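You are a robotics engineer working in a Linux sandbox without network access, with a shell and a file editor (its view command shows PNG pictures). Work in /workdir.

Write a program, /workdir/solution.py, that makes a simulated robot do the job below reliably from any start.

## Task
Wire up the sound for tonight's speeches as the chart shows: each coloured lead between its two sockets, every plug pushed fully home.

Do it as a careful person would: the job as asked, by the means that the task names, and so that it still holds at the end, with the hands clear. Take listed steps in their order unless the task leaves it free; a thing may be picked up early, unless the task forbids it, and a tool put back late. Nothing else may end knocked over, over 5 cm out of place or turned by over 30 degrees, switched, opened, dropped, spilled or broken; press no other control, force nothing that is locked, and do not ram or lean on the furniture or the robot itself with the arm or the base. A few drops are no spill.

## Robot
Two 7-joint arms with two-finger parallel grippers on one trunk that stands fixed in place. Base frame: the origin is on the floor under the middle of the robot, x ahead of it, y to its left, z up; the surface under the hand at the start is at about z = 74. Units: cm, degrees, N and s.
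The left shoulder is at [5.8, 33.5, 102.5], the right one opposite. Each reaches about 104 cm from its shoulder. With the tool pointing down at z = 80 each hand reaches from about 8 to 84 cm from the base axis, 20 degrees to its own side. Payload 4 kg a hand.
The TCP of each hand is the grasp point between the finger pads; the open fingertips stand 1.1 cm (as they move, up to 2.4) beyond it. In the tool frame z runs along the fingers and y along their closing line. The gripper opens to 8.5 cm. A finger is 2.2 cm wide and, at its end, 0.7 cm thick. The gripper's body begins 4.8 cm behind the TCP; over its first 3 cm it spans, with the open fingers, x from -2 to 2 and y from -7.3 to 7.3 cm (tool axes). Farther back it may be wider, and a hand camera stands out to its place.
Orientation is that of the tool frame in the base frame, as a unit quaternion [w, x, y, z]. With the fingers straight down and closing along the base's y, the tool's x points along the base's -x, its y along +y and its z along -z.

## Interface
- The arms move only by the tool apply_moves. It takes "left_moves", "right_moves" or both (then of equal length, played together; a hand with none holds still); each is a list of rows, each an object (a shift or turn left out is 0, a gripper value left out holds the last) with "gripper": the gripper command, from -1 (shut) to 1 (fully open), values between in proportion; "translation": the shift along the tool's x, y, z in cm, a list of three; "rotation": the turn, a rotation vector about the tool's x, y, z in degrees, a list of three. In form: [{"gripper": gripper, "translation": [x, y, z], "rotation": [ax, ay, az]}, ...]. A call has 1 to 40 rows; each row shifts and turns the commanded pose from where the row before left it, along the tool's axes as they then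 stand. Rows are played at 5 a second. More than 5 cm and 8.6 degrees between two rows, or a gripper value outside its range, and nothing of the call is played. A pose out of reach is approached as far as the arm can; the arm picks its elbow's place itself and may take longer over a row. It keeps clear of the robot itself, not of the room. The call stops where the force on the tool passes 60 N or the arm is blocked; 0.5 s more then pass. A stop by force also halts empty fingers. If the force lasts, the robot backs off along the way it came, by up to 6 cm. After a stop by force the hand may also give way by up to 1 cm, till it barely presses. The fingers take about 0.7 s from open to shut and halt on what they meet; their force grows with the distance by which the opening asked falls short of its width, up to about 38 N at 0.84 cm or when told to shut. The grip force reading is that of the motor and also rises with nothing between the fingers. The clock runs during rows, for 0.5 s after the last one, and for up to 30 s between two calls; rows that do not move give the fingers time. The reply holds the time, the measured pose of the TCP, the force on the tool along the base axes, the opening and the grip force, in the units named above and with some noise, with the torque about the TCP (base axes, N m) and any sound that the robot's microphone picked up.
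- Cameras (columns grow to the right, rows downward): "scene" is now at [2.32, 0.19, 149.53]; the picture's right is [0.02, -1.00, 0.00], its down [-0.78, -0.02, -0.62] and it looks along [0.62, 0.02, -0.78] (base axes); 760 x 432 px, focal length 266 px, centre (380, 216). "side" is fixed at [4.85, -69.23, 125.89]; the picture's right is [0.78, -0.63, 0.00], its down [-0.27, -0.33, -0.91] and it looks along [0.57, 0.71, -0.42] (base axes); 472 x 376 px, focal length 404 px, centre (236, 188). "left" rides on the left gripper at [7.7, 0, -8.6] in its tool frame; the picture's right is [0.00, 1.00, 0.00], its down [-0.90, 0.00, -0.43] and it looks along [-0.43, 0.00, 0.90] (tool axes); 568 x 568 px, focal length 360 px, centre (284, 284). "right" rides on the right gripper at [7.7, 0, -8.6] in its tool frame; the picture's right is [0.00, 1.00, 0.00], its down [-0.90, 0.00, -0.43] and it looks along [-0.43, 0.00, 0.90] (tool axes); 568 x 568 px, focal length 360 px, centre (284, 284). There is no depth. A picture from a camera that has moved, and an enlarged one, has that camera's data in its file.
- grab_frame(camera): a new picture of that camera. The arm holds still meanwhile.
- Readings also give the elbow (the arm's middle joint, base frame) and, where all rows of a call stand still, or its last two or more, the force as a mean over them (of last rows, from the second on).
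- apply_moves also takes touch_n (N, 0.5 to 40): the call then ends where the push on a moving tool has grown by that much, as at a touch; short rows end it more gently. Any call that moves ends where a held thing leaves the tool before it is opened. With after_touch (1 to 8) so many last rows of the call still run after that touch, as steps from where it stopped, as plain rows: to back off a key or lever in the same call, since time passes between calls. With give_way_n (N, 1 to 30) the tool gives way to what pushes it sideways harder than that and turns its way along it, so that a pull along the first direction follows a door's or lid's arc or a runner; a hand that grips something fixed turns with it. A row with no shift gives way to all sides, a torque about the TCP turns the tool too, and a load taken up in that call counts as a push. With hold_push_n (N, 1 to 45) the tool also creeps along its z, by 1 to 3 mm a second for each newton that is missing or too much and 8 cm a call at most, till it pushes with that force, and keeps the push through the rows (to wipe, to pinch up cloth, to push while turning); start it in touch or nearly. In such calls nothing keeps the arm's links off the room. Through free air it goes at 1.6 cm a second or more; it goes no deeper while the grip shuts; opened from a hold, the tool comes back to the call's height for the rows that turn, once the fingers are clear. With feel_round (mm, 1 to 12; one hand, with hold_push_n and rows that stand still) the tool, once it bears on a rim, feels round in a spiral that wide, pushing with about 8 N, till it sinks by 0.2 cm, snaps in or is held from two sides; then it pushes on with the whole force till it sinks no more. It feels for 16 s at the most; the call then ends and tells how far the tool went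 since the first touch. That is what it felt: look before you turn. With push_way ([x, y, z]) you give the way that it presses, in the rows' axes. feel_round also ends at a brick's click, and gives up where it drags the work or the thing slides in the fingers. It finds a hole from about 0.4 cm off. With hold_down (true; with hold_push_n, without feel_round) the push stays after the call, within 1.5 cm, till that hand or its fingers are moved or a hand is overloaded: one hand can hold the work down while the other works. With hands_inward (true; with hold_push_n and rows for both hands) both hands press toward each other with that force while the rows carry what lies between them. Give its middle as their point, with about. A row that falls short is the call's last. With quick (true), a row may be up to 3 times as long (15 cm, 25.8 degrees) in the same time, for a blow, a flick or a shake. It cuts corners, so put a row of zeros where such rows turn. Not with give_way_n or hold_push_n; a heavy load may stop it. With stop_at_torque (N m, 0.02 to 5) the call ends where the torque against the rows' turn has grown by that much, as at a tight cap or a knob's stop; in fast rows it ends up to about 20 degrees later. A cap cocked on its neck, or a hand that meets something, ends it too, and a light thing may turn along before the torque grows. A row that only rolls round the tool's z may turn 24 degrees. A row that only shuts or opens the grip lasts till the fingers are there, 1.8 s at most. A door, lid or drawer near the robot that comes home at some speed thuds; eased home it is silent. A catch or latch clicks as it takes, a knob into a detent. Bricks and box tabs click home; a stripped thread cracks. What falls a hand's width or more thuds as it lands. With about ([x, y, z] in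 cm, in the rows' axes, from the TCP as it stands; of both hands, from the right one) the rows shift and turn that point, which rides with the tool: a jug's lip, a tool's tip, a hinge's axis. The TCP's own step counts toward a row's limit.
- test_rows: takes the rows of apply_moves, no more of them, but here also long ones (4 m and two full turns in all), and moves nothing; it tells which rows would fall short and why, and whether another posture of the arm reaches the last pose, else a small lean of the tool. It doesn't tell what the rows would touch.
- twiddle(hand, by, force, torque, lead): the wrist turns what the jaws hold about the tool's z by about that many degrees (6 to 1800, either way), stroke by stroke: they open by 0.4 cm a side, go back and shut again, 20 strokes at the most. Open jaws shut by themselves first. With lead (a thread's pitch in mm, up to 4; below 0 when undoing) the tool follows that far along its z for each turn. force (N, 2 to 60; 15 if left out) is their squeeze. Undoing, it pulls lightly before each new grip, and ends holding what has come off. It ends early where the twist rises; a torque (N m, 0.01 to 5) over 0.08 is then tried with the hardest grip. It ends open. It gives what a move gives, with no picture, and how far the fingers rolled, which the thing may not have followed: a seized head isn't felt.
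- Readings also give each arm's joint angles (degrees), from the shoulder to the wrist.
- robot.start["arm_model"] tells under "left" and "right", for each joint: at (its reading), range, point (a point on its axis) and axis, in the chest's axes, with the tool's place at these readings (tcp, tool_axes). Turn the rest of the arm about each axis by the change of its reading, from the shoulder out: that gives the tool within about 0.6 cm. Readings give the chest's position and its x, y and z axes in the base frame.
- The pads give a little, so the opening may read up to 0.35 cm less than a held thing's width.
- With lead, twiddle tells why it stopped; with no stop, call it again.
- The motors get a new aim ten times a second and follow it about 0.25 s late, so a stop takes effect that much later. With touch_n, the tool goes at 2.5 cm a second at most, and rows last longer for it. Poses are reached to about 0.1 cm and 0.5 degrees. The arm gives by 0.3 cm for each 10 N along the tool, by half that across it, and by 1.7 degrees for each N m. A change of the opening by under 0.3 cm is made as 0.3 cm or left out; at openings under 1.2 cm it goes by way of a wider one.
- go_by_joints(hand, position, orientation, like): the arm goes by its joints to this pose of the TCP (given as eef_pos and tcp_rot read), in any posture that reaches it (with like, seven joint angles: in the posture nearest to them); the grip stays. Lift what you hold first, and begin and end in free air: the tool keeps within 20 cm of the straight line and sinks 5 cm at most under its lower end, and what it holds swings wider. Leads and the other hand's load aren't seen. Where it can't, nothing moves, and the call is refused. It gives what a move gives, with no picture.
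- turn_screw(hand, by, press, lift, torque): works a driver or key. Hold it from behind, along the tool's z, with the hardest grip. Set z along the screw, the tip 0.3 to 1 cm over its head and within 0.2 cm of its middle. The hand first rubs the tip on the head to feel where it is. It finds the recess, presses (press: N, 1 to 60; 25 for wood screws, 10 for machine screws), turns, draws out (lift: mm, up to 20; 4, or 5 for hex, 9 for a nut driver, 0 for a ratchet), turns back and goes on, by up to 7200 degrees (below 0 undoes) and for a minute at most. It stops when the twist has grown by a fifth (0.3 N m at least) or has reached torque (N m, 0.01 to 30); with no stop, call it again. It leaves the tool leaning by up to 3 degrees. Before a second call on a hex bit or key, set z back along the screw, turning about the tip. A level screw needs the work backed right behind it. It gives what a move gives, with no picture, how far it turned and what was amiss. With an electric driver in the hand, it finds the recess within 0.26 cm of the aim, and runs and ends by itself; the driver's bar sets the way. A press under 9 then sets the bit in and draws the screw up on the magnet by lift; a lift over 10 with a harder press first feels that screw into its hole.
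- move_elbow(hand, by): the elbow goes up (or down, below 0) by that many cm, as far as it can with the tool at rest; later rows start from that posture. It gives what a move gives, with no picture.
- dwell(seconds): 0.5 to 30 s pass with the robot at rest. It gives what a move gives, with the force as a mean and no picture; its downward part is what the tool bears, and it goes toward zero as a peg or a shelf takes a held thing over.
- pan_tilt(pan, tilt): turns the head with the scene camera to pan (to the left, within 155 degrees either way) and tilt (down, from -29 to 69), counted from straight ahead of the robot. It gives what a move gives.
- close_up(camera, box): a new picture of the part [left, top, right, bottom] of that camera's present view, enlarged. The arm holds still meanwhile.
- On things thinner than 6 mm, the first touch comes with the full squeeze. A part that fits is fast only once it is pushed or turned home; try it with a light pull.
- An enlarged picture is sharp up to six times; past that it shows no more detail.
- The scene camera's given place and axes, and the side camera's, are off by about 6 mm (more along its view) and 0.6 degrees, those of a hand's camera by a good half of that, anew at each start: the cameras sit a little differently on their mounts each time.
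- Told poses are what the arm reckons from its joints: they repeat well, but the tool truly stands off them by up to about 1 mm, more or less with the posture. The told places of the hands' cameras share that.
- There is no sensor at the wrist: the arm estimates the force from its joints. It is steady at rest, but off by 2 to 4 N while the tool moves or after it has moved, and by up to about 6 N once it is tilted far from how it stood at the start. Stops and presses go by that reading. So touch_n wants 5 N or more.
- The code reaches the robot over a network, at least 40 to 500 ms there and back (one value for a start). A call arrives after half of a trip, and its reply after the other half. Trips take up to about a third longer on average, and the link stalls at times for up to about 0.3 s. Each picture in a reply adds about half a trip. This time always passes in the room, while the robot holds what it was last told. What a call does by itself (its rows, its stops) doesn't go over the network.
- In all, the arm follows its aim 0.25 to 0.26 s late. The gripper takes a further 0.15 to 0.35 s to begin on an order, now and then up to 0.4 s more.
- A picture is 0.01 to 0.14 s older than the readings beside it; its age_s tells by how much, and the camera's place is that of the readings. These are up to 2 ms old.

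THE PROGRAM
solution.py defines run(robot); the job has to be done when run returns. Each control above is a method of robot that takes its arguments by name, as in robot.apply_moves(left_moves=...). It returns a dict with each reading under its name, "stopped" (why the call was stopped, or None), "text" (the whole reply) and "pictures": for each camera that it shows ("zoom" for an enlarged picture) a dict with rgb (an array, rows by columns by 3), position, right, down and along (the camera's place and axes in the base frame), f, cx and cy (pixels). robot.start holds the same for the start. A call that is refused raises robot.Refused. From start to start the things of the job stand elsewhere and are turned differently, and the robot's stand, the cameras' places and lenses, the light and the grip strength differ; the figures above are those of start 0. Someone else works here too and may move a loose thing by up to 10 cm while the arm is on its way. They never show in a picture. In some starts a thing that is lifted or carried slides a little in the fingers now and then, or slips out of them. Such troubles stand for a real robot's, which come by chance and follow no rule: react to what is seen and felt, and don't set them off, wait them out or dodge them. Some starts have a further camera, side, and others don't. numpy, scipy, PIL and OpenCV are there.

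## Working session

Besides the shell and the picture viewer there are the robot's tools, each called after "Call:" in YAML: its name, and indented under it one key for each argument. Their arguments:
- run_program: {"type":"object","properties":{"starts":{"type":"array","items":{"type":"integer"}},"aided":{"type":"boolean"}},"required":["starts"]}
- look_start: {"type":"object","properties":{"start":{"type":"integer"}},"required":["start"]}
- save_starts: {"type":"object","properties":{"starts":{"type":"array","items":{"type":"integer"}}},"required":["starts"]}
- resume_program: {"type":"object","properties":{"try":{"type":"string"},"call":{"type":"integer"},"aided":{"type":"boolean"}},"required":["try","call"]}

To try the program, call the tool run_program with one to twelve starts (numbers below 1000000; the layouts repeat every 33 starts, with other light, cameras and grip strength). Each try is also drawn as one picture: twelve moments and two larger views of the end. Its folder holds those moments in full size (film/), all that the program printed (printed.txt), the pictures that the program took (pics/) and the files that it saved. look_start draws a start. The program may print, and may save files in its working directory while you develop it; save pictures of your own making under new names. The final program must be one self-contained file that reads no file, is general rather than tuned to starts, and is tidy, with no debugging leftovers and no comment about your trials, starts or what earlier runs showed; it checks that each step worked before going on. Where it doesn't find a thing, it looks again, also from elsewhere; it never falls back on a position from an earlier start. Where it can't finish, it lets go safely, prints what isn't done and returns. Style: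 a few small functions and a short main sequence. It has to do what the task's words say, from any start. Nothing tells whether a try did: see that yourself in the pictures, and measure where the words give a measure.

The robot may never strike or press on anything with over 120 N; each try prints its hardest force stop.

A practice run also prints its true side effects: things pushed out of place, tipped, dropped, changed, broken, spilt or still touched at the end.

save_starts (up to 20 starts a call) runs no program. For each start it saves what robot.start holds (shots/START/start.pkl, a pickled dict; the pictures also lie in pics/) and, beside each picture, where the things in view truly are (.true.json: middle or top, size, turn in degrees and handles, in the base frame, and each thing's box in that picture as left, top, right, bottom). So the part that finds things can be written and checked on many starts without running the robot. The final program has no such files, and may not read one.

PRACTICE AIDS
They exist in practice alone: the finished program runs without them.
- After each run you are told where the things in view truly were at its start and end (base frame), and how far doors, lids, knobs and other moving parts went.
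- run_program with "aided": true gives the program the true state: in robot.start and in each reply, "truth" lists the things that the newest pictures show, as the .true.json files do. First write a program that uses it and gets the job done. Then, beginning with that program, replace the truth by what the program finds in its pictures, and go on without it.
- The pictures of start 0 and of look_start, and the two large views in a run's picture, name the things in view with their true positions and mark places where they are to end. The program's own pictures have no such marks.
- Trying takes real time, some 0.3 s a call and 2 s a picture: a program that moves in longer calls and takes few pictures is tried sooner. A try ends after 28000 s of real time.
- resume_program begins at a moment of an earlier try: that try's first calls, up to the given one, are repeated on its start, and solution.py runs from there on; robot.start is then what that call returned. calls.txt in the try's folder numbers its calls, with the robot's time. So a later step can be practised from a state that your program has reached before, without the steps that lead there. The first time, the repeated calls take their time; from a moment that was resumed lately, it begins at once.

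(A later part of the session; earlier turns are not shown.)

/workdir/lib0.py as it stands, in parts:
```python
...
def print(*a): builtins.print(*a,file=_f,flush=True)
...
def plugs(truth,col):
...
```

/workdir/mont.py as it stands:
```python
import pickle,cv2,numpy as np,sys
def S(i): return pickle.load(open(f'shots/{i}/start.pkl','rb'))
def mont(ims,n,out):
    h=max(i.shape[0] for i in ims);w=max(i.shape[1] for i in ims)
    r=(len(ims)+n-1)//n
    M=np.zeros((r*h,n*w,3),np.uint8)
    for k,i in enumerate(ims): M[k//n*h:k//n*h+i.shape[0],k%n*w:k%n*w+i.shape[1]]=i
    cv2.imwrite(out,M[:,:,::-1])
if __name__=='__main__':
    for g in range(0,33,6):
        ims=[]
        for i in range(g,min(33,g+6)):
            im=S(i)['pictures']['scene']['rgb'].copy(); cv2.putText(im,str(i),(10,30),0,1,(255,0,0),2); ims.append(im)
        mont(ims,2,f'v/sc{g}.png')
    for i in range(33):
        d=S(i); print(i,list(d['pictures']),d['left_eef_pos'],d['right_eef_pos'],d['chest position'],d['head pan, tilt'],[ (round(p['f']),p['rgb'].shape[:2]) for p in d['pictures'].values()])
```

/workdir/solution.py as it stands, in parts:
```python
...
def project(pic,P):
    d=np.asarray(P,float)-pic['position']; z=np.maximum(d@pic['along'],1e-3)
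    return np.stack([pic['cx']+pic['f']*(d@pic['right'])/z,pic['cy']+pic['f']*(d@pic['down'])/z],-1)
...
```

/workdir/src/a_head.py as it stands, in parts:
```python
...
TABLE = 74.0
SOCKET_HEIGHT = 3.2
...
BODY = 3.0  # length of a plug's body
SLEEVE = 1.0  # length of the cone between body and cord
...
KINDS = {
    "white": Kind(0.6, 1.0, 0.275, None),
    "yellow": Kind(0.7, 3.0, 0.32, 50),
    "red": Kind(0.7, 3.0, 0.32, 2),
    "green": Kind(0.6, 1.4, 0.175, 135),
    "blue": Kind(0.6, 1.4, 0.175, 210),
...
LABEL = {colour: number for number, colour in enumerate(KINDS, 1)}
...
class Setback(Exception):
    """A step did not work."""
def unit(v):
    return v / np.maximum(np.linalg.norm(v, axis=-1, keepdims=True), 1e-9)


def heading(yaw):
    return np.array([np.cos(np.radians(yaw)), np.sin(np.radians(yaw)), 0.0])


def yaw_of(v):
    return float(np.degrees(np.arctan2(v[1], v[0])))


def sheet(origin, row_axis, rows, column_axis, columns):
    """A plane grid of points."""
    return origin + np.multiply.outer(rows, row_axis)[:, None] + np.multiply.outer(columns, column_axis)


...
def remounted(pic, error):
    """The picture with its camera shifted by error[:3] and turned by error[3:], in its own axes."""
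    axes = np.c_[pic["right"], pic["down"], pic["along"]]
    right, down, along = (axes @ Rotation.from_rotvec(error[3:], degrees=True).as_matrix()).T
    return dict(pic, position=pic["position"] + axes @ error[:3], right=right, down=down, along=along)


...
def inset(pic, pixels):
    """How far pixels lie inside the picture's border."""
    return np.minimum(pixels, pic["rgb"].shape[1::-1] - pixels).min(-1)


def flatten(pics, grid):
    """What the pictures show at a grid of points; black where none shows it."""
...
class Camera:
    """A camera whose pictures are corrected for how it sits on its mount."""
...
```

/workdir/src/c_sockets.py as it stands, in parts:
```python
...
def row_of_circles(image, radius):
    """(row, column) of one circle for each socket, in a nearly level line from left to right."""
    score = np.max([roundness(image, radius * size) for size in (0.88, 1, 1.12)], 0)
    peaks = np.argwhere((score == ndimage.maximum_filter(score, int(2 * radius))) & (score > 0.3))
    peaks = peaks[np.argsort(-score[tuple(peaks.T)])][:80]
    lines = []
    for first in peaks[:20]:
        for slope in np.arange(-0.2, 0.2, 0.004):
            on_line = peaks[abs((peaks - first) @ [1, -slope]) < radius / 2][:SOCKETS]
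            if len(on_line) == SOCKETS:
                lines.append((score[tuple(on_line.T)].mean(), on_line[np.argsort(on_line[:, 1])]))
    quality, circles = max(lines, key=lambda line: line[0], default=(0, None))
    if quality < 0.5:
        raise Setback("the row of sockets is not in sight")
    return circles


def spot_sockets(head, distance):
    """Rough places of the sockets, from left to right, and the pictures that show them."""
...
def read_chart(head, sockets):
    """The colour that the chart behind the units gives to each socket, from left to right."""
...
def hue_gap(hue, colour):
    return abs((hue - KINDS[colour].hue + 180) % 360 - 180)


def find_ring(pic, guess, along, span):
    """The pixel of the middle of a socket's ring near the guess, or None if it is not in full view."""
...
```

View /workdir/v/a.png

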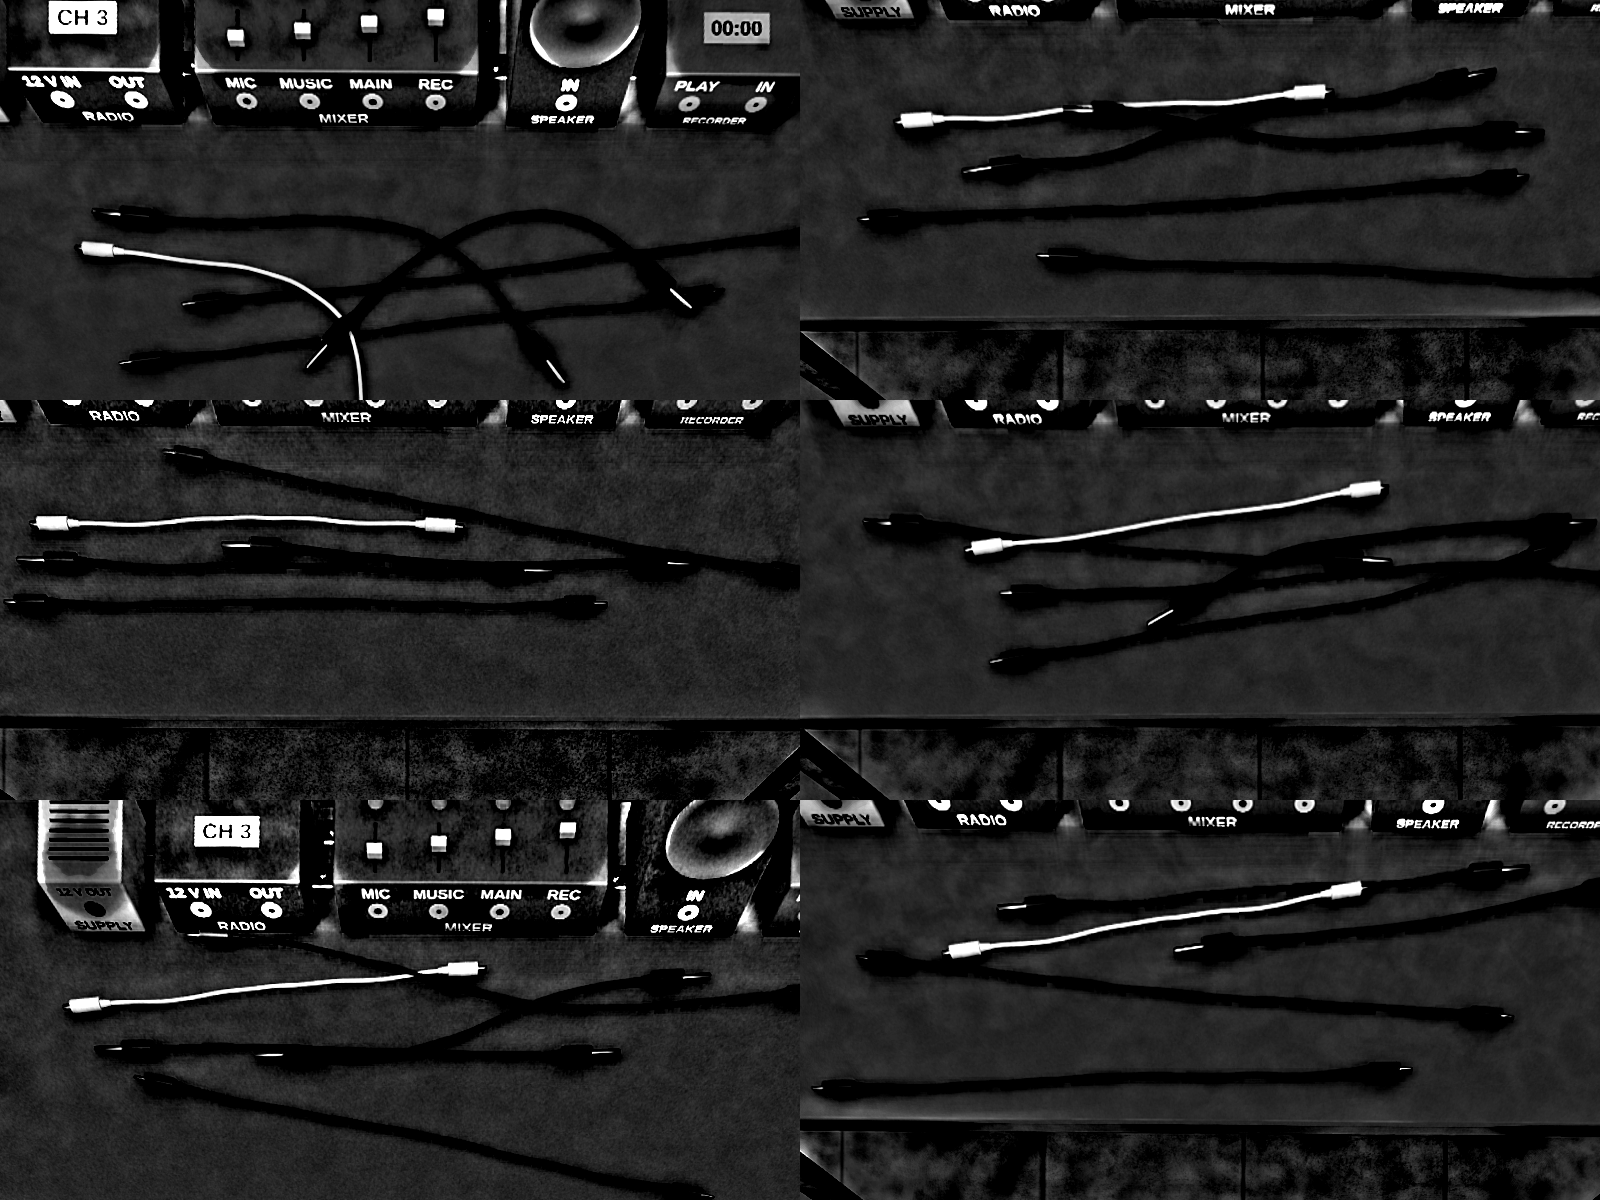

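```bash
cd /workdir; sed -i 's/score\[tuple(on_line.T)\].mean()/score[tuple(on_line.T)].min()/; s/if quality < 0.5:/if quality < 0.6:/' src/c_sockets.py
cat >> src/c_sockets.py <<'E'
class Bench:
    """The row of units and the table top in front of it."""

    UNIT_HEIGHT, KNOB_HEIGHT, SPEAKER_HEIGHT = 7.0, 9.5, 18.5
    SPEAKER, SPEAKER_HALF_WIDTH = 7, 5.7  # the speaker has the eighth socket from the left

    def __init__(self, sockets):
        self.sockets = sockets
        self.origin = np.r_[sockets.mean(0)[:2], TABLE]
        self.yaw = yaw_of(sockets[0] - sockets[-1]) - 90
        self.inward, self.along = heading(self.yaw), heading(self.yaw + 90)
        self.front_edge, self.ends = 40.0, (-64.0, 64.0)
        self.filled = set()

    def depth(self, points):
        """Distance in front of the units' faces."""
        return (self.origin - points) @ self.inward

    def margin(self, points):
        """Distance from the table's free edges."""
        across = (points - self.origin) @ self.along
        return np.minimum.reduce([self.front_edge - self.depth(points), across - self.ends[0], self.ends[1] - across])

    def top_view(self, head):
        """The table top as a flat image, its grid and the pictures it was made of."""
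        grid = sheet(self.origin + Z * 0.5, -self.inward, np.arange(-6, self.front_edge + 1, CELL),
                     self.along, np.arange(self.ends[1], self.ends[0], -CELL))
        view = head.picture()
        pics = [head.close_up(view, grid[:, max(part[0] - 10, 0):part[-1] + 10])
                for part in np.array_split(np.arange(grid.shape[1]), 2)]
        return flatten(pics, grid), grid, pics

    def find_edges(self, head):
        image, grid, _ = self.top_view(head)
        depth, across = self.depth(grid[:, 0]), (grid[0] - self.origin) @ self.along
        rows, columns = (depth > 3) & (depth < 18), abs(across) < 35
        hsv = cv2.cvtColor(image / np.median(image[rows][:, columns], (0, 1)), cv2.COLOR_RGB2HSV)
        grey = (hsv[..., 1] < 0.2) & (hsv[..., 2] > 0.35)
        self.front_edge = depth[grey[:, columns].mean(1) > 0.5].max() - 0.9
        self.ends = tuple(across[grey[rows].mean(0) > 0.5][[-1, 0]])

    def blocks(self, points, room=0.3):
        """Whether any of the points comes too near a unit or a plug that sits in its socket."""
        depth, height = self.depth(points) - room, points[:, 2] - TABLE - room
        aside = abs((points[:, None] - self.sockets) @ self.along) - room
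        hit = (depth < 0) & (height < self.UNIT_HEIGHT) | (depth < -2) & (height < self.KNOB_HEIGHT) | (depth < -8)
        hit |= (depth < 0.3) & (aside[:, self.SPEAKER] < self.SPEAKER_HALF_WIDTH) & (height < self.SPEAKER_HEIGHT)
        hit |= (depth < 7) & (aside[:, list(self.filled)] < 0.8).any(1) & (height < SOCKET_HEIGHT + 0.7)
        return bool(hit.any())


E
cat > src/d_map.py <<'E'
# ---------------------------------------------------------------- leads on the table

Plug = namedtuple("Plug", "colour front axis")  # middle of the body's front face; the way the pin points
Cord = namedtuple("Cord", "points way distance")  # places on a cord; way and distance to one of its ends


def classify(ratio):
    """Lead labels for colours given as a ratio to the bare table's."""
    hue, saturation, value = cv2.split(cv2.cvtColor(ratio.astype(np.float32), cv2.COLOR_RGB2HSV))
    labels = np.zeros(hue.shape, np.uint8)
    for colour, kind in KINDS.items():
        if kind.hue:
            labels[(hue_gap(hue, colour) < 20) & (saturation > 0.33) & (value > 0.45)] = LABEL[colour]
        else:
            labels[(ratio.min(2) > 1.14) & (saturation < 0.2)] = LABEL[colour]
    return labels


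def bare_table(image, valid):
    """The image as it would be without the leads, shadows included."""
    def smooth(layer):
        return cv2.blur(cv2.blur(layer.astype(np.float32), (35, 35)), (35, 35))

    ground = overall = np.median(image[valid], 0)
    for brightest in (1.25, 1.12, 1.08):
        _, saturation, value = cv2.split(cv2.cvtColor(image / ground, cv2.COLOR_RGB2HSV))
        bare = valid & (saturation < 0.12) & (value < brightest) & (value > 0.4)
        ground = (smooth(image * bare[..., None]) + 0.01 * overall) / (smooth(bare)[..., None] + 0.01)
    return ground


def patch(start, end, inner, outer, step=0.15):
    """Points along + 1j * across that fill two strips, one on each side of an axis."""
    across = np.linspace(inner, outer, 2 + int((outer - inner) / step))
    return np.add.outer(np.linspace(start, end, 2 + int((end - start) / step)), 1j * np.r_[across, -across]).ravel()


class Map:
    """Which lead covers each cell of a piece of the table, and the plugs that lie there."""

    METAL, UNSEEN = 6, 7

    def __init__(self, bench, image, grid):
        self.grid, self.corner = grid, grid[0, 0]
        self.axes = unit(np.array([grid[1, 0], grid[0, 1]]) - self.corner)
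        valid = image.any(2) & (bench.depth(grid) > 0.6) & (bench.margin(grid) > 0.5)
        ground = bare_table(image, valid)
        self.grey = np.median(ground[valid], 0)
        self.labels = np.where(valid, cv2.medianBlur(classify(image / ground), 3), self.UNSEEN)
        self.plugs = {}
        for colour in reversed(KINDS):  # white comes last, as the other plugs' pins shine white
            self.plugs[colour] = self.find_plugs(colour)
            for plug in self.plugs[colour]:
                pin = self.cells(plug.front, plug.axis, patch(0.1, KINDS[colour].pin + 0.3, 0, 0.4, 0.05))
                self.labels[pin] = np.where(self.labels[pin] > LABEL["white"], self.labels[pin], self.METAL)

    def flat(self, vector):
        return complex(*(self.axes @ vector))

    def cells(self, origin, axis, shape):
        at = (self.flat(origin - self.corner) + self.flat(axis) * shape) / CELL
        return tuple(np.clip(np.rint(v).astype(int), 0, n - 1) for v, n in zip((at.real, at.imag), self.labels.shape))

    def clutter(self, origin, axis, shape, ignore):
        """The share of a patch on which lies anything but the named lead."""
        return 1 - np.isin(self.labels[self.cells(origin, axis, shape)], (0, self.UNSEEN, LABEL.get(ignore, 0))).mean()

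    def find_plugs(self, colour):
        own = self.labels == LABEL[colour]
        bulk = cv2.blur(own.astype(np.float32), (11, 11))
        found = []
        for _ in range(5):
            seed = self.grid[np.unravel_index(bulk.argmax(), bulk.shape)]
            if bulk.max() < 0.72:
                break
            score, plug = self.fit_plug(colour, own, seed)
            middle = plug.front - plug.axis * BODY / 2
            if score > 0.55 and all(np.linalg.norm(middle - other) > 1.1 for _, _, other in found):
                found.append((score, plug, middle))
            bulk[self.cells(plug.front, plug.axis, patch(-BODY - SLEEVE, 0.3, 0, 0.8, 0.05))] = 0
            bulk[self.cells(seed, X, patch(-1, 1, 0, 1, 0.05))] = 0
        return [plug for _, plug, _ in sorted(found, key=lambda entry: -entry[0])[:2]]

    def fit_plug(self, colour, own, seed):
        """Lay a plug's outline over a thick spot of its colour."""
        radius, half = KINDS[colour].radius, BODY / 2
        outside = cv2.GaussianBlur(own.astype(np.float32), (0, 0), 1.2)
        inside = cv2.GaussianBlur(np.where(own, 1, 0.4 * (self.labels > 0)).astype(np.float32), (0, 0), 1.2)
        zones = [(inside, 0.8, patch(0.1 - half, half - 0.1, 0.1, radius - 0.1, 0.25)),
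                 (inside, 0.25, patch(-half - 1.8, -half - 0.3, 0.03, 0.1, 0.25)),
                 (outside, -0.35, patch(-half - 0.8, half, radius + 0.15, radius + 0.35, 0.25)),
                 (outside, -0.35, patch(half + 0.15, half + 0.8, 0.1, radius, 0.25))]
        place, turn = self.flat(seed - self.corner), 0.0
        for shifts, turns in ((np.arange(-1.5, 1.6, 0.25), np.arange(0, 360, 10)),
                              (np.arange(-0.25, 0.26, 0.05), np.arange(-8, 9, 1))):
            places = (place + np.add.outer(shifts, 1j * shifts)).ravel()
            ways = np.exp(1j * np.radians(turn + turns))
            score = 0
            for layer, weight, shape in zones:
                at = (places[:, None, None] + ways[:, None] * shape) / CELL
                score = score + weight * ndimage.map_coordinates(layer, [at.real, at.imag], order=1).mean(2)
            i, j = np.unravel_index(score.argmax(), score.shape)
            place, turn = places[i], turn + turns[j]
        axis = heading(turn)[:2] @ self.axes
        return score.max(), Plug(colour, self.corner + [place.real, place.imag] @ self.axes + axis * half, axis)

    def cord(self, colour, start):
        """Follow a lead from its place nearest to start, also where other leads cover it."""
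        own = self.labels == LABEL[colour]
        cells = np.argwhere(own)
        _, group, count = np.unique(cells // 6 @ [10000, 1], return_inverse=True, return_counts=True)
        points = np.stack([np.bincount(group, v) / count for v in self.grid[own].T], 1)[count >= 6]
        if len(points) < 8:
            raise Setback(f"the {colour} lead is not in sight")
        near = cdist(points, self.grid[own]) < 0.7
        points = near @ self.grid[own] / near.sum(1, keepdims=True)
        gaps = cdist(points, points) + 1e-6
        reach = dijkstra(np.where(gaps < 5, gaps, 0), indices=np.linalg.norm(points - start, axis=1).argmin())
        joined = np.isfinite(reach)
        points, reach, gaps = points[joined], reach[joined], gaps[joined][:, joined]
        pull = (gaps < 1.6) * (reach[:, None] - reach)
        return Cord(points, unit(pull @ points - pull.sum(1, keepdims=True) * points), reach)


E
sed -i 's/^SLEEVE = .*/&\nCELL = 0.1  # grid step of the table maps/' src/a_head.py
cat > dv.py <<'E'
import glob,pickle,time
from mont import mont
import numpy as np,cv2
np.set_printoptions(precision=2,suppress=True,linewidth=200)
PAL=np.array([[70,70,70],[255,255,255],[255,220,0],[255,30,30],[0,200,60],[40,130,255],[170,120,170],[0,0,0]],np.uint8)
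def draw(m):
    im=PAL[m.labels].copy()
    for c,ps in m.plugs.items():
        for p in ps:
            r,cc=m.cells(p.front,p.axis,np.array([.7j,-3+.7j,-3-.7j,-.7j,1.5]))
            cv2.polylines(im,[np.c_[cc,r].astype(np.int32)],True,(255,0,255),1)
    return im
E
cat > t3.py <<'E'
from dv import *
for f in ('a_head','c_sockets','d_map'): exec(open(f'src/{f}.py').read())
class H:
    def __init__(s,L): s.L=L; s.q=[]
    def picture(s): return s.L[0]['pic']
    def close_up(s,v,p): return s.q.pop(0)
ims=[]
for d in sorted(glob.glob('runs/007*')):
    L=pickle.load(open(d+'/log.pkl','rb')); h=H(L); T=[L[3]['pic'],L[4]['pic']]; h.q=(T if '20' in d else [L[1]['pic']]*2)+T+T
    S,pics=spot_sockets(h,65); b=Bench(S); b.find_edges(h); t=time.time()
    im,g,_=b.top_view(h); m=Map(b,im,g); print(d,round(b.front_edge,1),np.array(b.ends),[len(v) for v in m.plugs.values()],round(time.time()-t,1),[round(float(m.cord(c,v[0].front).distance.max())) for c,v in m.plugs.items()])
    ims.append(draw(m)[40:,80:-80])
mont(ims,2,'v/a.png')
E
python3 t3.py
```

```text
runs/007_start19 29.8 [-58.7  59.9] [2, 2, 2, 2, 2] 1.4 [57, 63, 48, 41, 41]
runs/007_start20 29.1 [-56.8  59.7] [2, 2, 2, 2, 2] 1.0 [57, 63, 47, 41, 41]
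runs/007_start21 29.7 [-59.1  60.9] [2, 2, 2, 2, 1] 0.9 [58, 64, 48, 41, 36]
runs/007_start24 30.4 [-59.5  60.8] [2, 2, 2, 2, 2] 1.2 [58, 64, 48, 42, 42]
runs/007_start31 29.6 [-58.3  60. ] [2, 2, 2, 2, 2] 1.5 [57, 63, 47, 41, 41]
runs/007_start4 29.3 [-57.7  59.2] [2, 2, 2, 2, 2] 1.4 [57, 62, 47, 41, 41]
runs/007_start6 28.8 [-57.8  58.6] [2, 1, 2, 2, 2] 1.0 [56, 62, 46, 41, 40]
runs/007_start9 29.6 [-58.4  59.6] [2, 2, 2, 2, 2] 1.3 [57, 63, 47, 41, 41]
```

View /workdir/v/a.png

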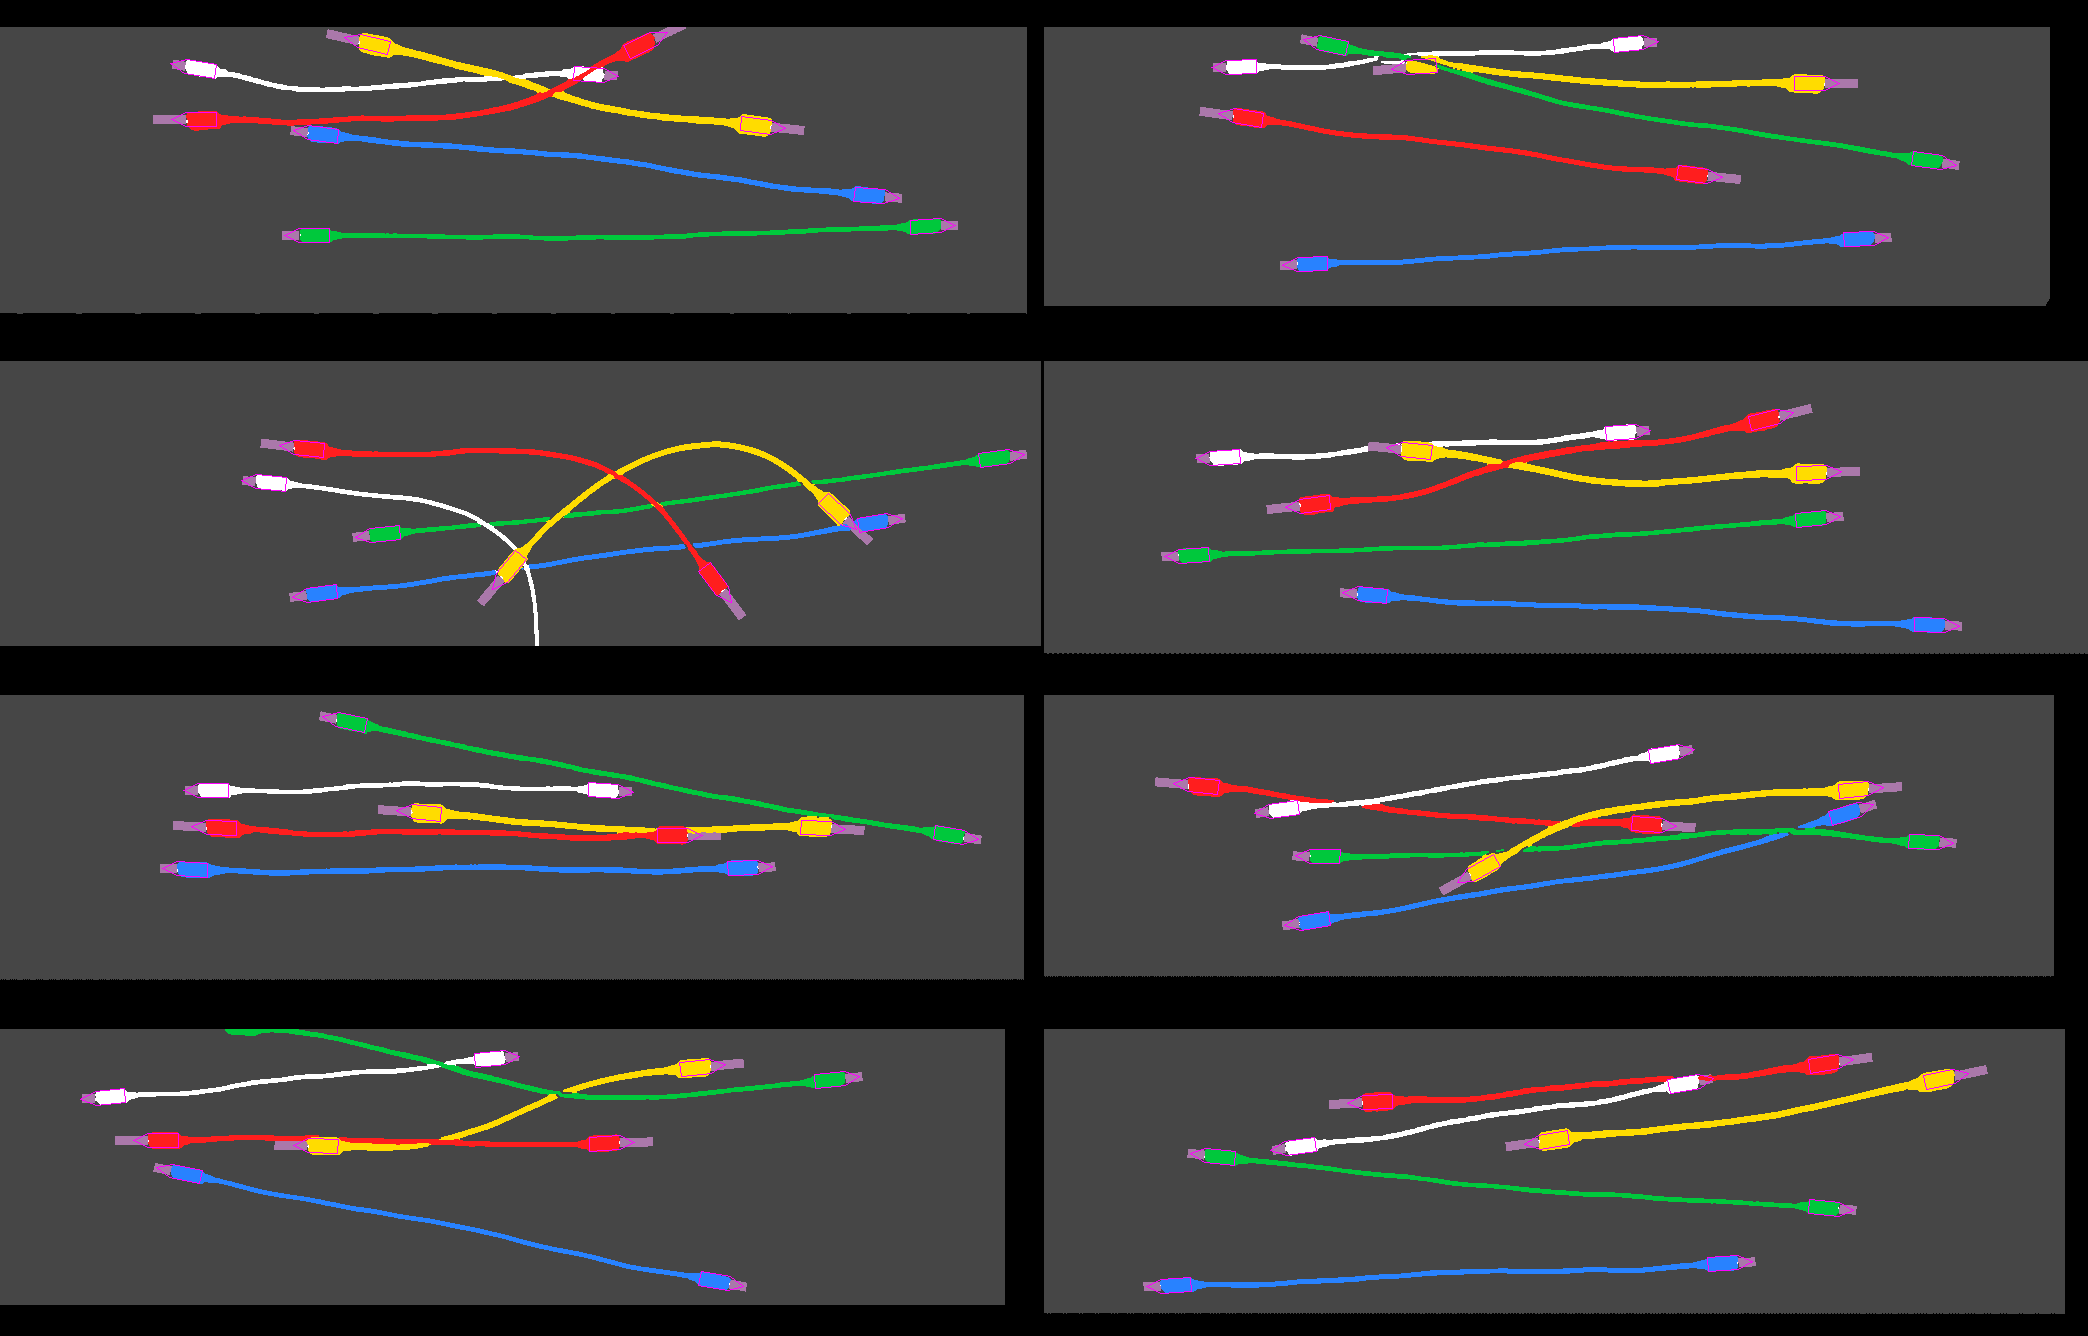

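```bash
cd /workdir; cat > src/b_arm.py <<'E'
# ---------------------------------------------------------------- arms

FINGERTIP = 2.35  # how far the nearly shut fingertips stand beyond the TCP
FINGER_HALF_WIDTH, FINGER_THICKNESS = 1.1, 0.75


def attitude(yaw, tilt=0.0, lean=0.0):
    """Fingers down, the camera behind them as seen along yaw; tilt swings them ahead, lean to the left."""
    return Rotation.from_euler("xyz", [lean, -tilt, yaw], degrees=True).as_matrix() @ np.diag([-1.0, 1, -1])


def hand_outline(gap):
    """Points on the outside of the hand, in its own frame."""
    sections = [(FINGERTIP, -1.1, 1.1, gap / 2 + 0.75), (0.8, -1.1, 1.1, gap / 2 + 1.4),
                (-1.0, -1.2, 1.2, gap / 2 + 1.7), (-2.2, -1.6, 1.6, gap / 2 + 3.2), (-4.8, -2, 2, gap / 2 + 4.6),
                (-7.5, -2, 2, 6.5), (-7.9, -3.8, 3.8, 4.3), (-14, -4.6, 4.6, 4.6)]
    points = [(x, y, z) for z, low, high, wide in sections for x in (low, high) for y in np.linspace(-wide, wide, 7)]
    return np.array(points + [(x, y, z) for x in (6, 11) for y in (-2.5, 2.5) for z in (-7.5, -12)])


class Arm:
    """One arm, with the pose that it was last told to take."""

    def __init__(self, robot, name, sounds):
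        self.robot, self.name, self.sounds = robot, name, sounds
        self.reading = robot.start
        self.aim = self.pose()
        self.camera = Camera(robot, name)
        self.shoulder = np.add(robot.start["chest position"], robot.start["arm_model"][name]["point"][1])
        self.sockets = {}

    def read(self, what):
        return np.array(self.reading[f"{self.name}_{what}"], float)

    def pose(self):
        return self.read("eef_pos"), Rotation.from_quat(np.roll(self.read("tcp_rot"), -1)).as_matrix()

    def play(self, rows, **options):
        """Play rows; tell why they were stopped, if they were."""
        self.reading = self.robot.apply_moves(**{f"{self.name}_moves": rows}, **options)
        self.sounds += [line for line in self.reading["text"].splitlines() if line.startswith("heard")]
        if self.reading["stopped"]:
            self.aim = self.pose()
        return self.reading["stopped"]

    def move(self, position, rotation=None, step=4.0, gap=None, **options):
        """Go straight to a pose, by step cm a row; tell why the move was stopped, if it was."""
        start, turned = self.aim
        rotation = turned if rotation is None else rotation
        turn = Rotation.from_matrix(rotation @ turned.T).as_rotvec()
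        count = 1 + int(max(np.linalg.norm(position - start) / step, np.degrees(np.linalg.norm(turn)) / min(8, 3 * step)))
        rows = []
        for i in range(count):
            axes = Rotation.from_rotvec(turn * i / count).as_matrix() @ turned
            rows.append({"translation": ((position - start) @ axes / count).tolist(),
                         "rotation": (np.degrees(turn) @ axes / count).tolist()})
        if gap is not None:
            rows[0]["gripper"] = gap / 4.25 - 1
        self.aim = position, rotation
        for first in range(0, count, 40):
            if self.play(rows[first:first + 40], **options):
                break
        return self.reading["stopped"]

    def go(self, *pose, **options):
        """A move that has to arrive."""
        if self.move(*pose, **options):
            raise Setback(f"the {self.name} arm was held up")

    def shift(self, vector, **options):
        return self.move(self.aim[0] + vector, **options)

    def settle(self, position, rotation, point=np.zeros(3), tolerance=0.05):
        """Correct by small steps till a point of the tool stands where that pose puts it."""
        for _ in range(6):
            at, turned = self.pose()
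            miss = position + rotation @ point - at - turned @ point
            if np.linalg.norm(miss) < tolerance:
                break
            self.shift(miss * min(0.7, 0.3 / np.linalg.norm(miss)))

    def grip(self, gap):
        self.play([{"gripper": gap / 4.25 - 1}])
        return self.read("finger_gap")

    def reaches(self, position, rotation):
        wrist = position - 31 * rotation[:, 2] - self.shoulder
        twist = SIDE[self.name] * (yaw_of(-rotation[:, 0]) - yaw_of(wrist))
        return 27 < np.linalg.norm(wrist) < 71 and -185 < twist < 160

    def park(self):
        """Rise and go to the side of the table, out of the head camera's view."""
        self.shift(Z * max(0.0, TABLE + 14 - self.aim[0][2]))
        self.move(np.array([38, SIDE[self.name] * 55, TABLE + 20]), attitude(0))

    def flip_wrist(self):
        """Take the wrist posture in which the hand can turn far both ways from straight ahead."""
        for x, y in ((38, 42), (36, 50), (42, 36)):
            if self.read("joint angles")[5] < 0:
                return
            self.move(np.array([x, SIDE[self.name] * y, TABLE + 30]), attitude(0))
            flipped = (self.read("joint angles") * [1, 1, 1, 1, 1, -1, 1] + [180, 180, 180, 180, 0, 180, 0]) % 360 - 180
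            try:
                self.reading = self.robot.go_by_joints(
                    hand=self.name, position=self.aim[0].tolist(), orientation=[0, 0, 1, 0],
                    like=np.clip(flipped, -172, 172).tolist())
            except self.robot.Refused:
                continue
            self.aim = self.pose()


E
cat >> src/c_sockets.py <<'E'
def fit_camera(sightings, sockets, free):
    """A camera's mounting error from (picture, socket, pixel) sightings, and the sockets' places if free."""
    def places(guess):
        x, z = guess[6:10].reshape(2, 2) @ [np.ones(SOCKETS), sockets[:, 1] / 40]
        return np.c_[x + sockets[:, 0].mean(), guess[10:] + sockets[:, 1], z + sockets[:, 2].mean()] if free else sockets

    def misfit(guess):
        at = places(guess)
        pixels = [project(remounted(pic, guess[:6]), at[socket]) - pixel for pic, socket, pixel in sightings]
        return np.r_[np.ravel(pixels) / 0.3, guess[:6] / 0.6, guess[6:] / 5]

    fit = least_squares(misfit, np.zeros(10 + SOCKETS), loss="soft_l1")
    if len(sightings) < 8 or np.median(abs(fit.fun[:2 * len(sightings)])) > 3:
        raise Setback("the sockets could not be measured")
    note("fit", fit.x[:6], len(sightings), np.std(fit.fun[:2 * len(sightings)]) * 0.3, places(fit.x).T)  #DEV
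    return fit.x[:6], places(fit.x)


def sight_rings(pics, bench, span):
    seen = [(pic, socket, find_ring(pic, place, bench.along, span)) for pic in pics
            for socket, place in enumerate(bench.sockets) if inset(pic, project(pic, place)) > 15]
    return [sighting for sighting in seen if sighting[2] is not None]


def measure_sockets(arm, bench):
    """Look at the sockets on this arm's side from several poses, which also calibrates its camera."""
    side = SIDE[arm.name]
    own = bench.sockets[side * bench.sockets[:, 1] > -8]
    middle = (own[0] + own[-1]) / 2
    pics = []
    for depth, aside, height, yaw, tilt in ((15, 12, 13, 0, 25), (11, 12, 7, -40, 20), (10, 3, 13, -65, 0),
                                            (10, 0, 4, 0, 40), (15, -10, 13, 0, 25), (11, -10, 7, 40, 20),
                                            (10, -3, 13, 65, 0)):
        arm.move(middle - bench.inward * depth + bench.along * side * aside + Z * height,
                 attitude(bench.yaw + side * yaw, tilt), gap=8.5)
        pics.append(arm.camera.picture())
    arm.park()
    sightings = sight_rings(pics, bench, 2.8)
    arm.camera.error, places = fit_camera(sightings, bench.sockets, free=True)
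    arm.sockets = {socket: places[socket] for _, socket, _ in sightings}


def get_bearings(robot, head, arms):
    """The measured bench and the colour of the lead for each socket."""
    for pan, tilt, distance in ((0, 45, 65), (0, 42, 75), (5, 47, 55), (-5, 44, 65)):
        try:
            for camera in (head, *(arm.camera for arm in arms)):
                camera.error = np.zeros(6)
            robot.pan_tilt(pan=pan, tilt=tilt)
            rough, pics = spot_sockets(head, distance)
            wiring = read_chart(head, rough)
            for arm in arms:
                measure_sockets(arm, Bench(rough))
            places = [[arm.sockets[socket] for arm in arms if socket in arm.sockets] for socket in range(SOCKETS)]
            if not all(places):
                raise Setback("a socket was not measured")
            bench = Bench(np.array([np.mean(seen, 0) for seen in places]))
            head.error, _ = fit_camera(sight_rings(pics, bench, 3.0), bench.sockets, free=False)
            bench.find_edges(head)
            return bench, wiring
        except Setback as setback:
            print(f"Looking again: {setback}.")
    raise Setback("the units and their chart were not found")


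E
cat > src/z_dev.py <<'E'

import pickle as _pickle, time as _time
np.set_printoptions(precision=2, suppress=True, linewidth=200)
_out = open("out.txt", "w"); _log = []; _state = {"n": 0, "tag": "", "truth": None, "t0": _time.time()}
def note(*a):
    print(f"[{_state['n']}]", *[round(float(v), 2) if isinstance(v, (float, np.floating)) else v for v in a], file=_out, flush=True)
def keep(tag, **k): _log.append(dict(k, tag=tag, n=_state["n"], truth=_state["truth"]))
def truth(colour):
    return [(t["centre"], t["yaw"], t["tilt"]) for t in _state["truth"] or [] if t["name"] == colour + " plug"]
def shot(tag, im): cv2.imwrite(f"{_state['n']:04d}_{tag}.jpg", np.clip(im, 0, 255).astype(np.uint8)[:, :, ::-1])
class _Proxy:
    def __init__(s, robot): s._r = robot; s.start = robot.start; s.Refused = robot.Refused
    def __getattr__(s, name):
        def call(**k):
            r = getattr(s._r, name)(**k); _state["n"] += 1
            if r.get("truth"): _state["truth"] = r["truth"]
            if name == "apply_moves":
                h = "left" if "left_moves" in k else "right"
                R = Rotation.from_quat(np.roll(r[h + "_tcp_rot"], -1)).as_matrix()
                extra = [l[:120] for l in r["text"].split("\n") if not l.startswith(("left", "right", "chest", "head ", "clock", "stopped in"))]
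                print(f"   {_state['n']} t{r['clock']} {h[0]} {len(k[h + '_moves'])}r", *[f"{a}={v}" for a, v in k.items() if not isinstance(v, list)], r[h + "_eef_pos"],
                      f"y{yaw_of(-R[:, 0]):.1f} t{np.degrees(np.arcsin(-R[2, 0])):.1f} F", r[h + "_wrist_force"], "g", r[h + "_finger_gap"],
                      ("STOP " + r["stopped"][15:110]) if r["stopped"] else "", *extra, file=_out, flush=True)
            return r
        return call
_run = run
def run(robot):
    try: _run(_Proxy(robot))
    finally:
        note("END real", round(_time.time() - _state["t0"]))
        _pickle.dump(_log, open("log.pkl", "wb"))
E
cat > exp1.py <<'E'
def run(robot):
    sounds=[]; arms=[Arm(robot,n,sounds) for n in SIDE]; head=Camera(robot,'scene')
    for a in arms: a.flip_wrist(); a.park()
    bench,wiring=get_bearings(robot,head,arms); note(wiring,bench.yaw,bench.front_edge,bench.ends)
    im,g,_=bench.top_view(head); m=Map(bench,im,g); head.picture()
    for c in KINDS: note(c,[(p.front+p.axis*(KINDS[c].pin-4)/2,round(yaw_of(p.axis))) for p in m.plugs[c]],truth(c))
    a=arms[1]
    for tilt,gap in ((0,1.6),(0,0),(10,2.4),(18,2.4)):
        a.go(np.array([50,-45,78.]),attitude(-90,tilt),gap=gap); a.move(np.array([50,-45,75.5]),step=.2,touch_n=6); note('table',tilt,gap,a.pose()[0])
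        a.shift(Z*3)
    for colour,k,tilt in (('blue',9,10),('red',7,18)):
        kind=KINDS[colour]; p=min(m.plugs[colour],key=lambda p:p.front[1])
        a.go(p.front+p.axis*2+Z*11,attitude(yaw_of(p.axis)),gap=6); pic=a.camera.picture(); keep('look',pic=pic)
        t=np.arange(-9,9,CELL); g=sheet(p.front,-X,t,-Y,t); mm=Map(bench,flatten([pic],g),g); p=mm.plugs[colour][0]
        note(p.front+p.axis*(kind.pin-4)/2,yaw_of(p.axis),truth(colour))
        R=attitude(yaw_of(p.axis),tilt); tip=p.front-p.axis*1.8; tip[2]=TABLE+.1+1.1*np.sin(np.radians(tilt)); tcp=tip-R[:,2]*FINGERTIP
        a.go(tcp+Z*2,R,gap=2.4); a.settle(tcp+Z*2,R); a.move(tcp-Z*.5,step=.25,touch_n=6); a.shift(Z*.08); a.grip(0)
        at,Rm=a.pose(); f=p.front.copy(); f[2]=TABLE+kind.radius; front=(f-at)@Rm; front[1]=0; axis=p.axis@Rm; axis[1]=0; note('held',front,axis)
        def see(tag):
            v=a.camera.picture(); at,Rm=a.pose()
            z=a.camera.close_up(v,[at+Rm@(front+axis*u+Y*w) for u in (-4.6,kind.pin+2) for w in (-1,1)]); keep(tag,pic=z,colour=colour,pose=a.pose(),front=front,axis=axis)
            note(tag,at+Rm@(front+axis*(kind.pin-4)/2),truth(colour))
        a.shift(Z*5); see('held')
        S=a.sockets[k]; R=attitude(bench.yaw,tilt); pt=front+axis*kind.pin
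        a.go(S-bench.inward*6+Z*2.5-R@pt,R,step=2); see('held')
        a.go(S-bench.inward*1.5-R@pt,R,step=1); see('held')
        for off in ((.2,0),(.1,0),(0,.2),(0,-.2),(0,.1),(0,-.1),(0,0)):
            q=S-bench.inward*.3-R@pt+[0,*off]; a.go(q,R,step=.5); a.settle(q,R,pt,.04); 
            at,Rm=a.pose(); note('aligned',off,at+Rm@pt-S)
            a.shift(bench.inward*1.0,step=.15); at,Rm=a.pose(); note('pushed',at+Rm@pt-S,a.read('wrist_force'),truth(colour))
            a.shift(-bench.inward*2,step=.4)
        see('held')
        q=S-bench.inward*.3-R@pt+[0,.2,.2]; a.go(q,R,step=.5)
        a.play([{}]*3,feel_round=4,hold_push_n=12,push_way=(bench.inward@R).tolist(),about=pt.tolist()); at,Rm=a.pose(); note('felt',at+Rm@pt-S,truth(colour))
        for i in range(16):
            a.shift(bench.inward*.35,step=.2); at,Rm=a.pose(); note('home',at+Rm@front-S,a.read('wrist_force'),truth(colour)[-1],sounds[-1:])
            if a.read('wrist_force')[0]<-45: break
        see('home'); a.shift(-bench.inward*1.5,step=.3); a.grip(2.6); a.shift(Z*6-bench.inward*2); note(truth(colour)); a.shift(Z*4-bench.inward*6)
    a.park(); shot('top',bench.top_view(head)[0])
E
cat src/[a-d]_*.py exp1.py src/z_dev.py > solution.py
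```

```text
(no output)
```

Call:
run_program:
  starts: [8]
  aided: true

```text
start 8: the program ran to its end; ended at 319 s after 262 calls; force stops 0; side effects: none; picture: runs/008_start8/film.png
truly, at the start (base frame, cm): white lead middle [59.7, 23.0, 74.3]; white plug middle [59.0, 42.3, 74.6], turned -179.0 degrees; white plug middle [60.2, 3.8, 74.6], turned 2.0 degrees; yellow lead middle [53.9, -15.4, 74.3]; yellow plug middle [53.8, 4.9, 74.7], turned -180.0 degrees; yellow plug middle [54.5, -35.7, 74.7], turned 1.0 degrees; red lead middle [51.3, 5.7, 74.3]; red plug middle [52.6, 29.0, 74.7], turned 176.0 degrees; red plug middle [49.7, -17.5, 74.7], turned -3.0 degrees; green lead middle [47.2, -4.0, 74.2]; green plug middle [45.1, 26.5, 74.6], turned 5.0 degrees; green plug middle [49.6, -34.4, 74.6], turned -176.0 degrees; blue lead middle [40.6, 7.9, 74.3]; blue plug middle [37.9, 35.3, 74.6], turned -175.0 degrees; blue plug middle [43.0, -19.5, 74.6], turned 6.0 degrees
truly, at the end (base frame, cm): white lead middle [59.7, 23.0, 74.3]; white plug middle [59.0, 42.3, 74.6], turned -179.0 degrees; white plug middle [60.2, 3.8, 74.6], turned 2.0 degrees; yellow lead middle [53.9, -15.4, 74.3]; yellow plug middle [53.9, 4.9, 74.7], turned -179.0 degrees; yellow plug middle [54.5, -35.7, 74.7], turned 1.0 degrees; red lead middle [51.1, -2.7, 74.8]; red plug middle [51.0, 19.8, 74.7], turned 10.0 degrees; red plug middle [62.9, -18.0, 77.1], turned 95.0 degrees; green lead middle [47.2, -4.0, 74.2]; green plug middle [45.2, 26.5, 74.6], turned -180.0 degrees; green plug middle [49.7, -34.4, 74.6], turned 8.0 degrees; blue lead middle [45.8, -17.8, 74.6]; blue plug middle [40.2, 8.5, 74.6], turned -174.0 degrees; blue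 plug middle [61.4, -37.0, 74.8], turned 55.0 degrees
```

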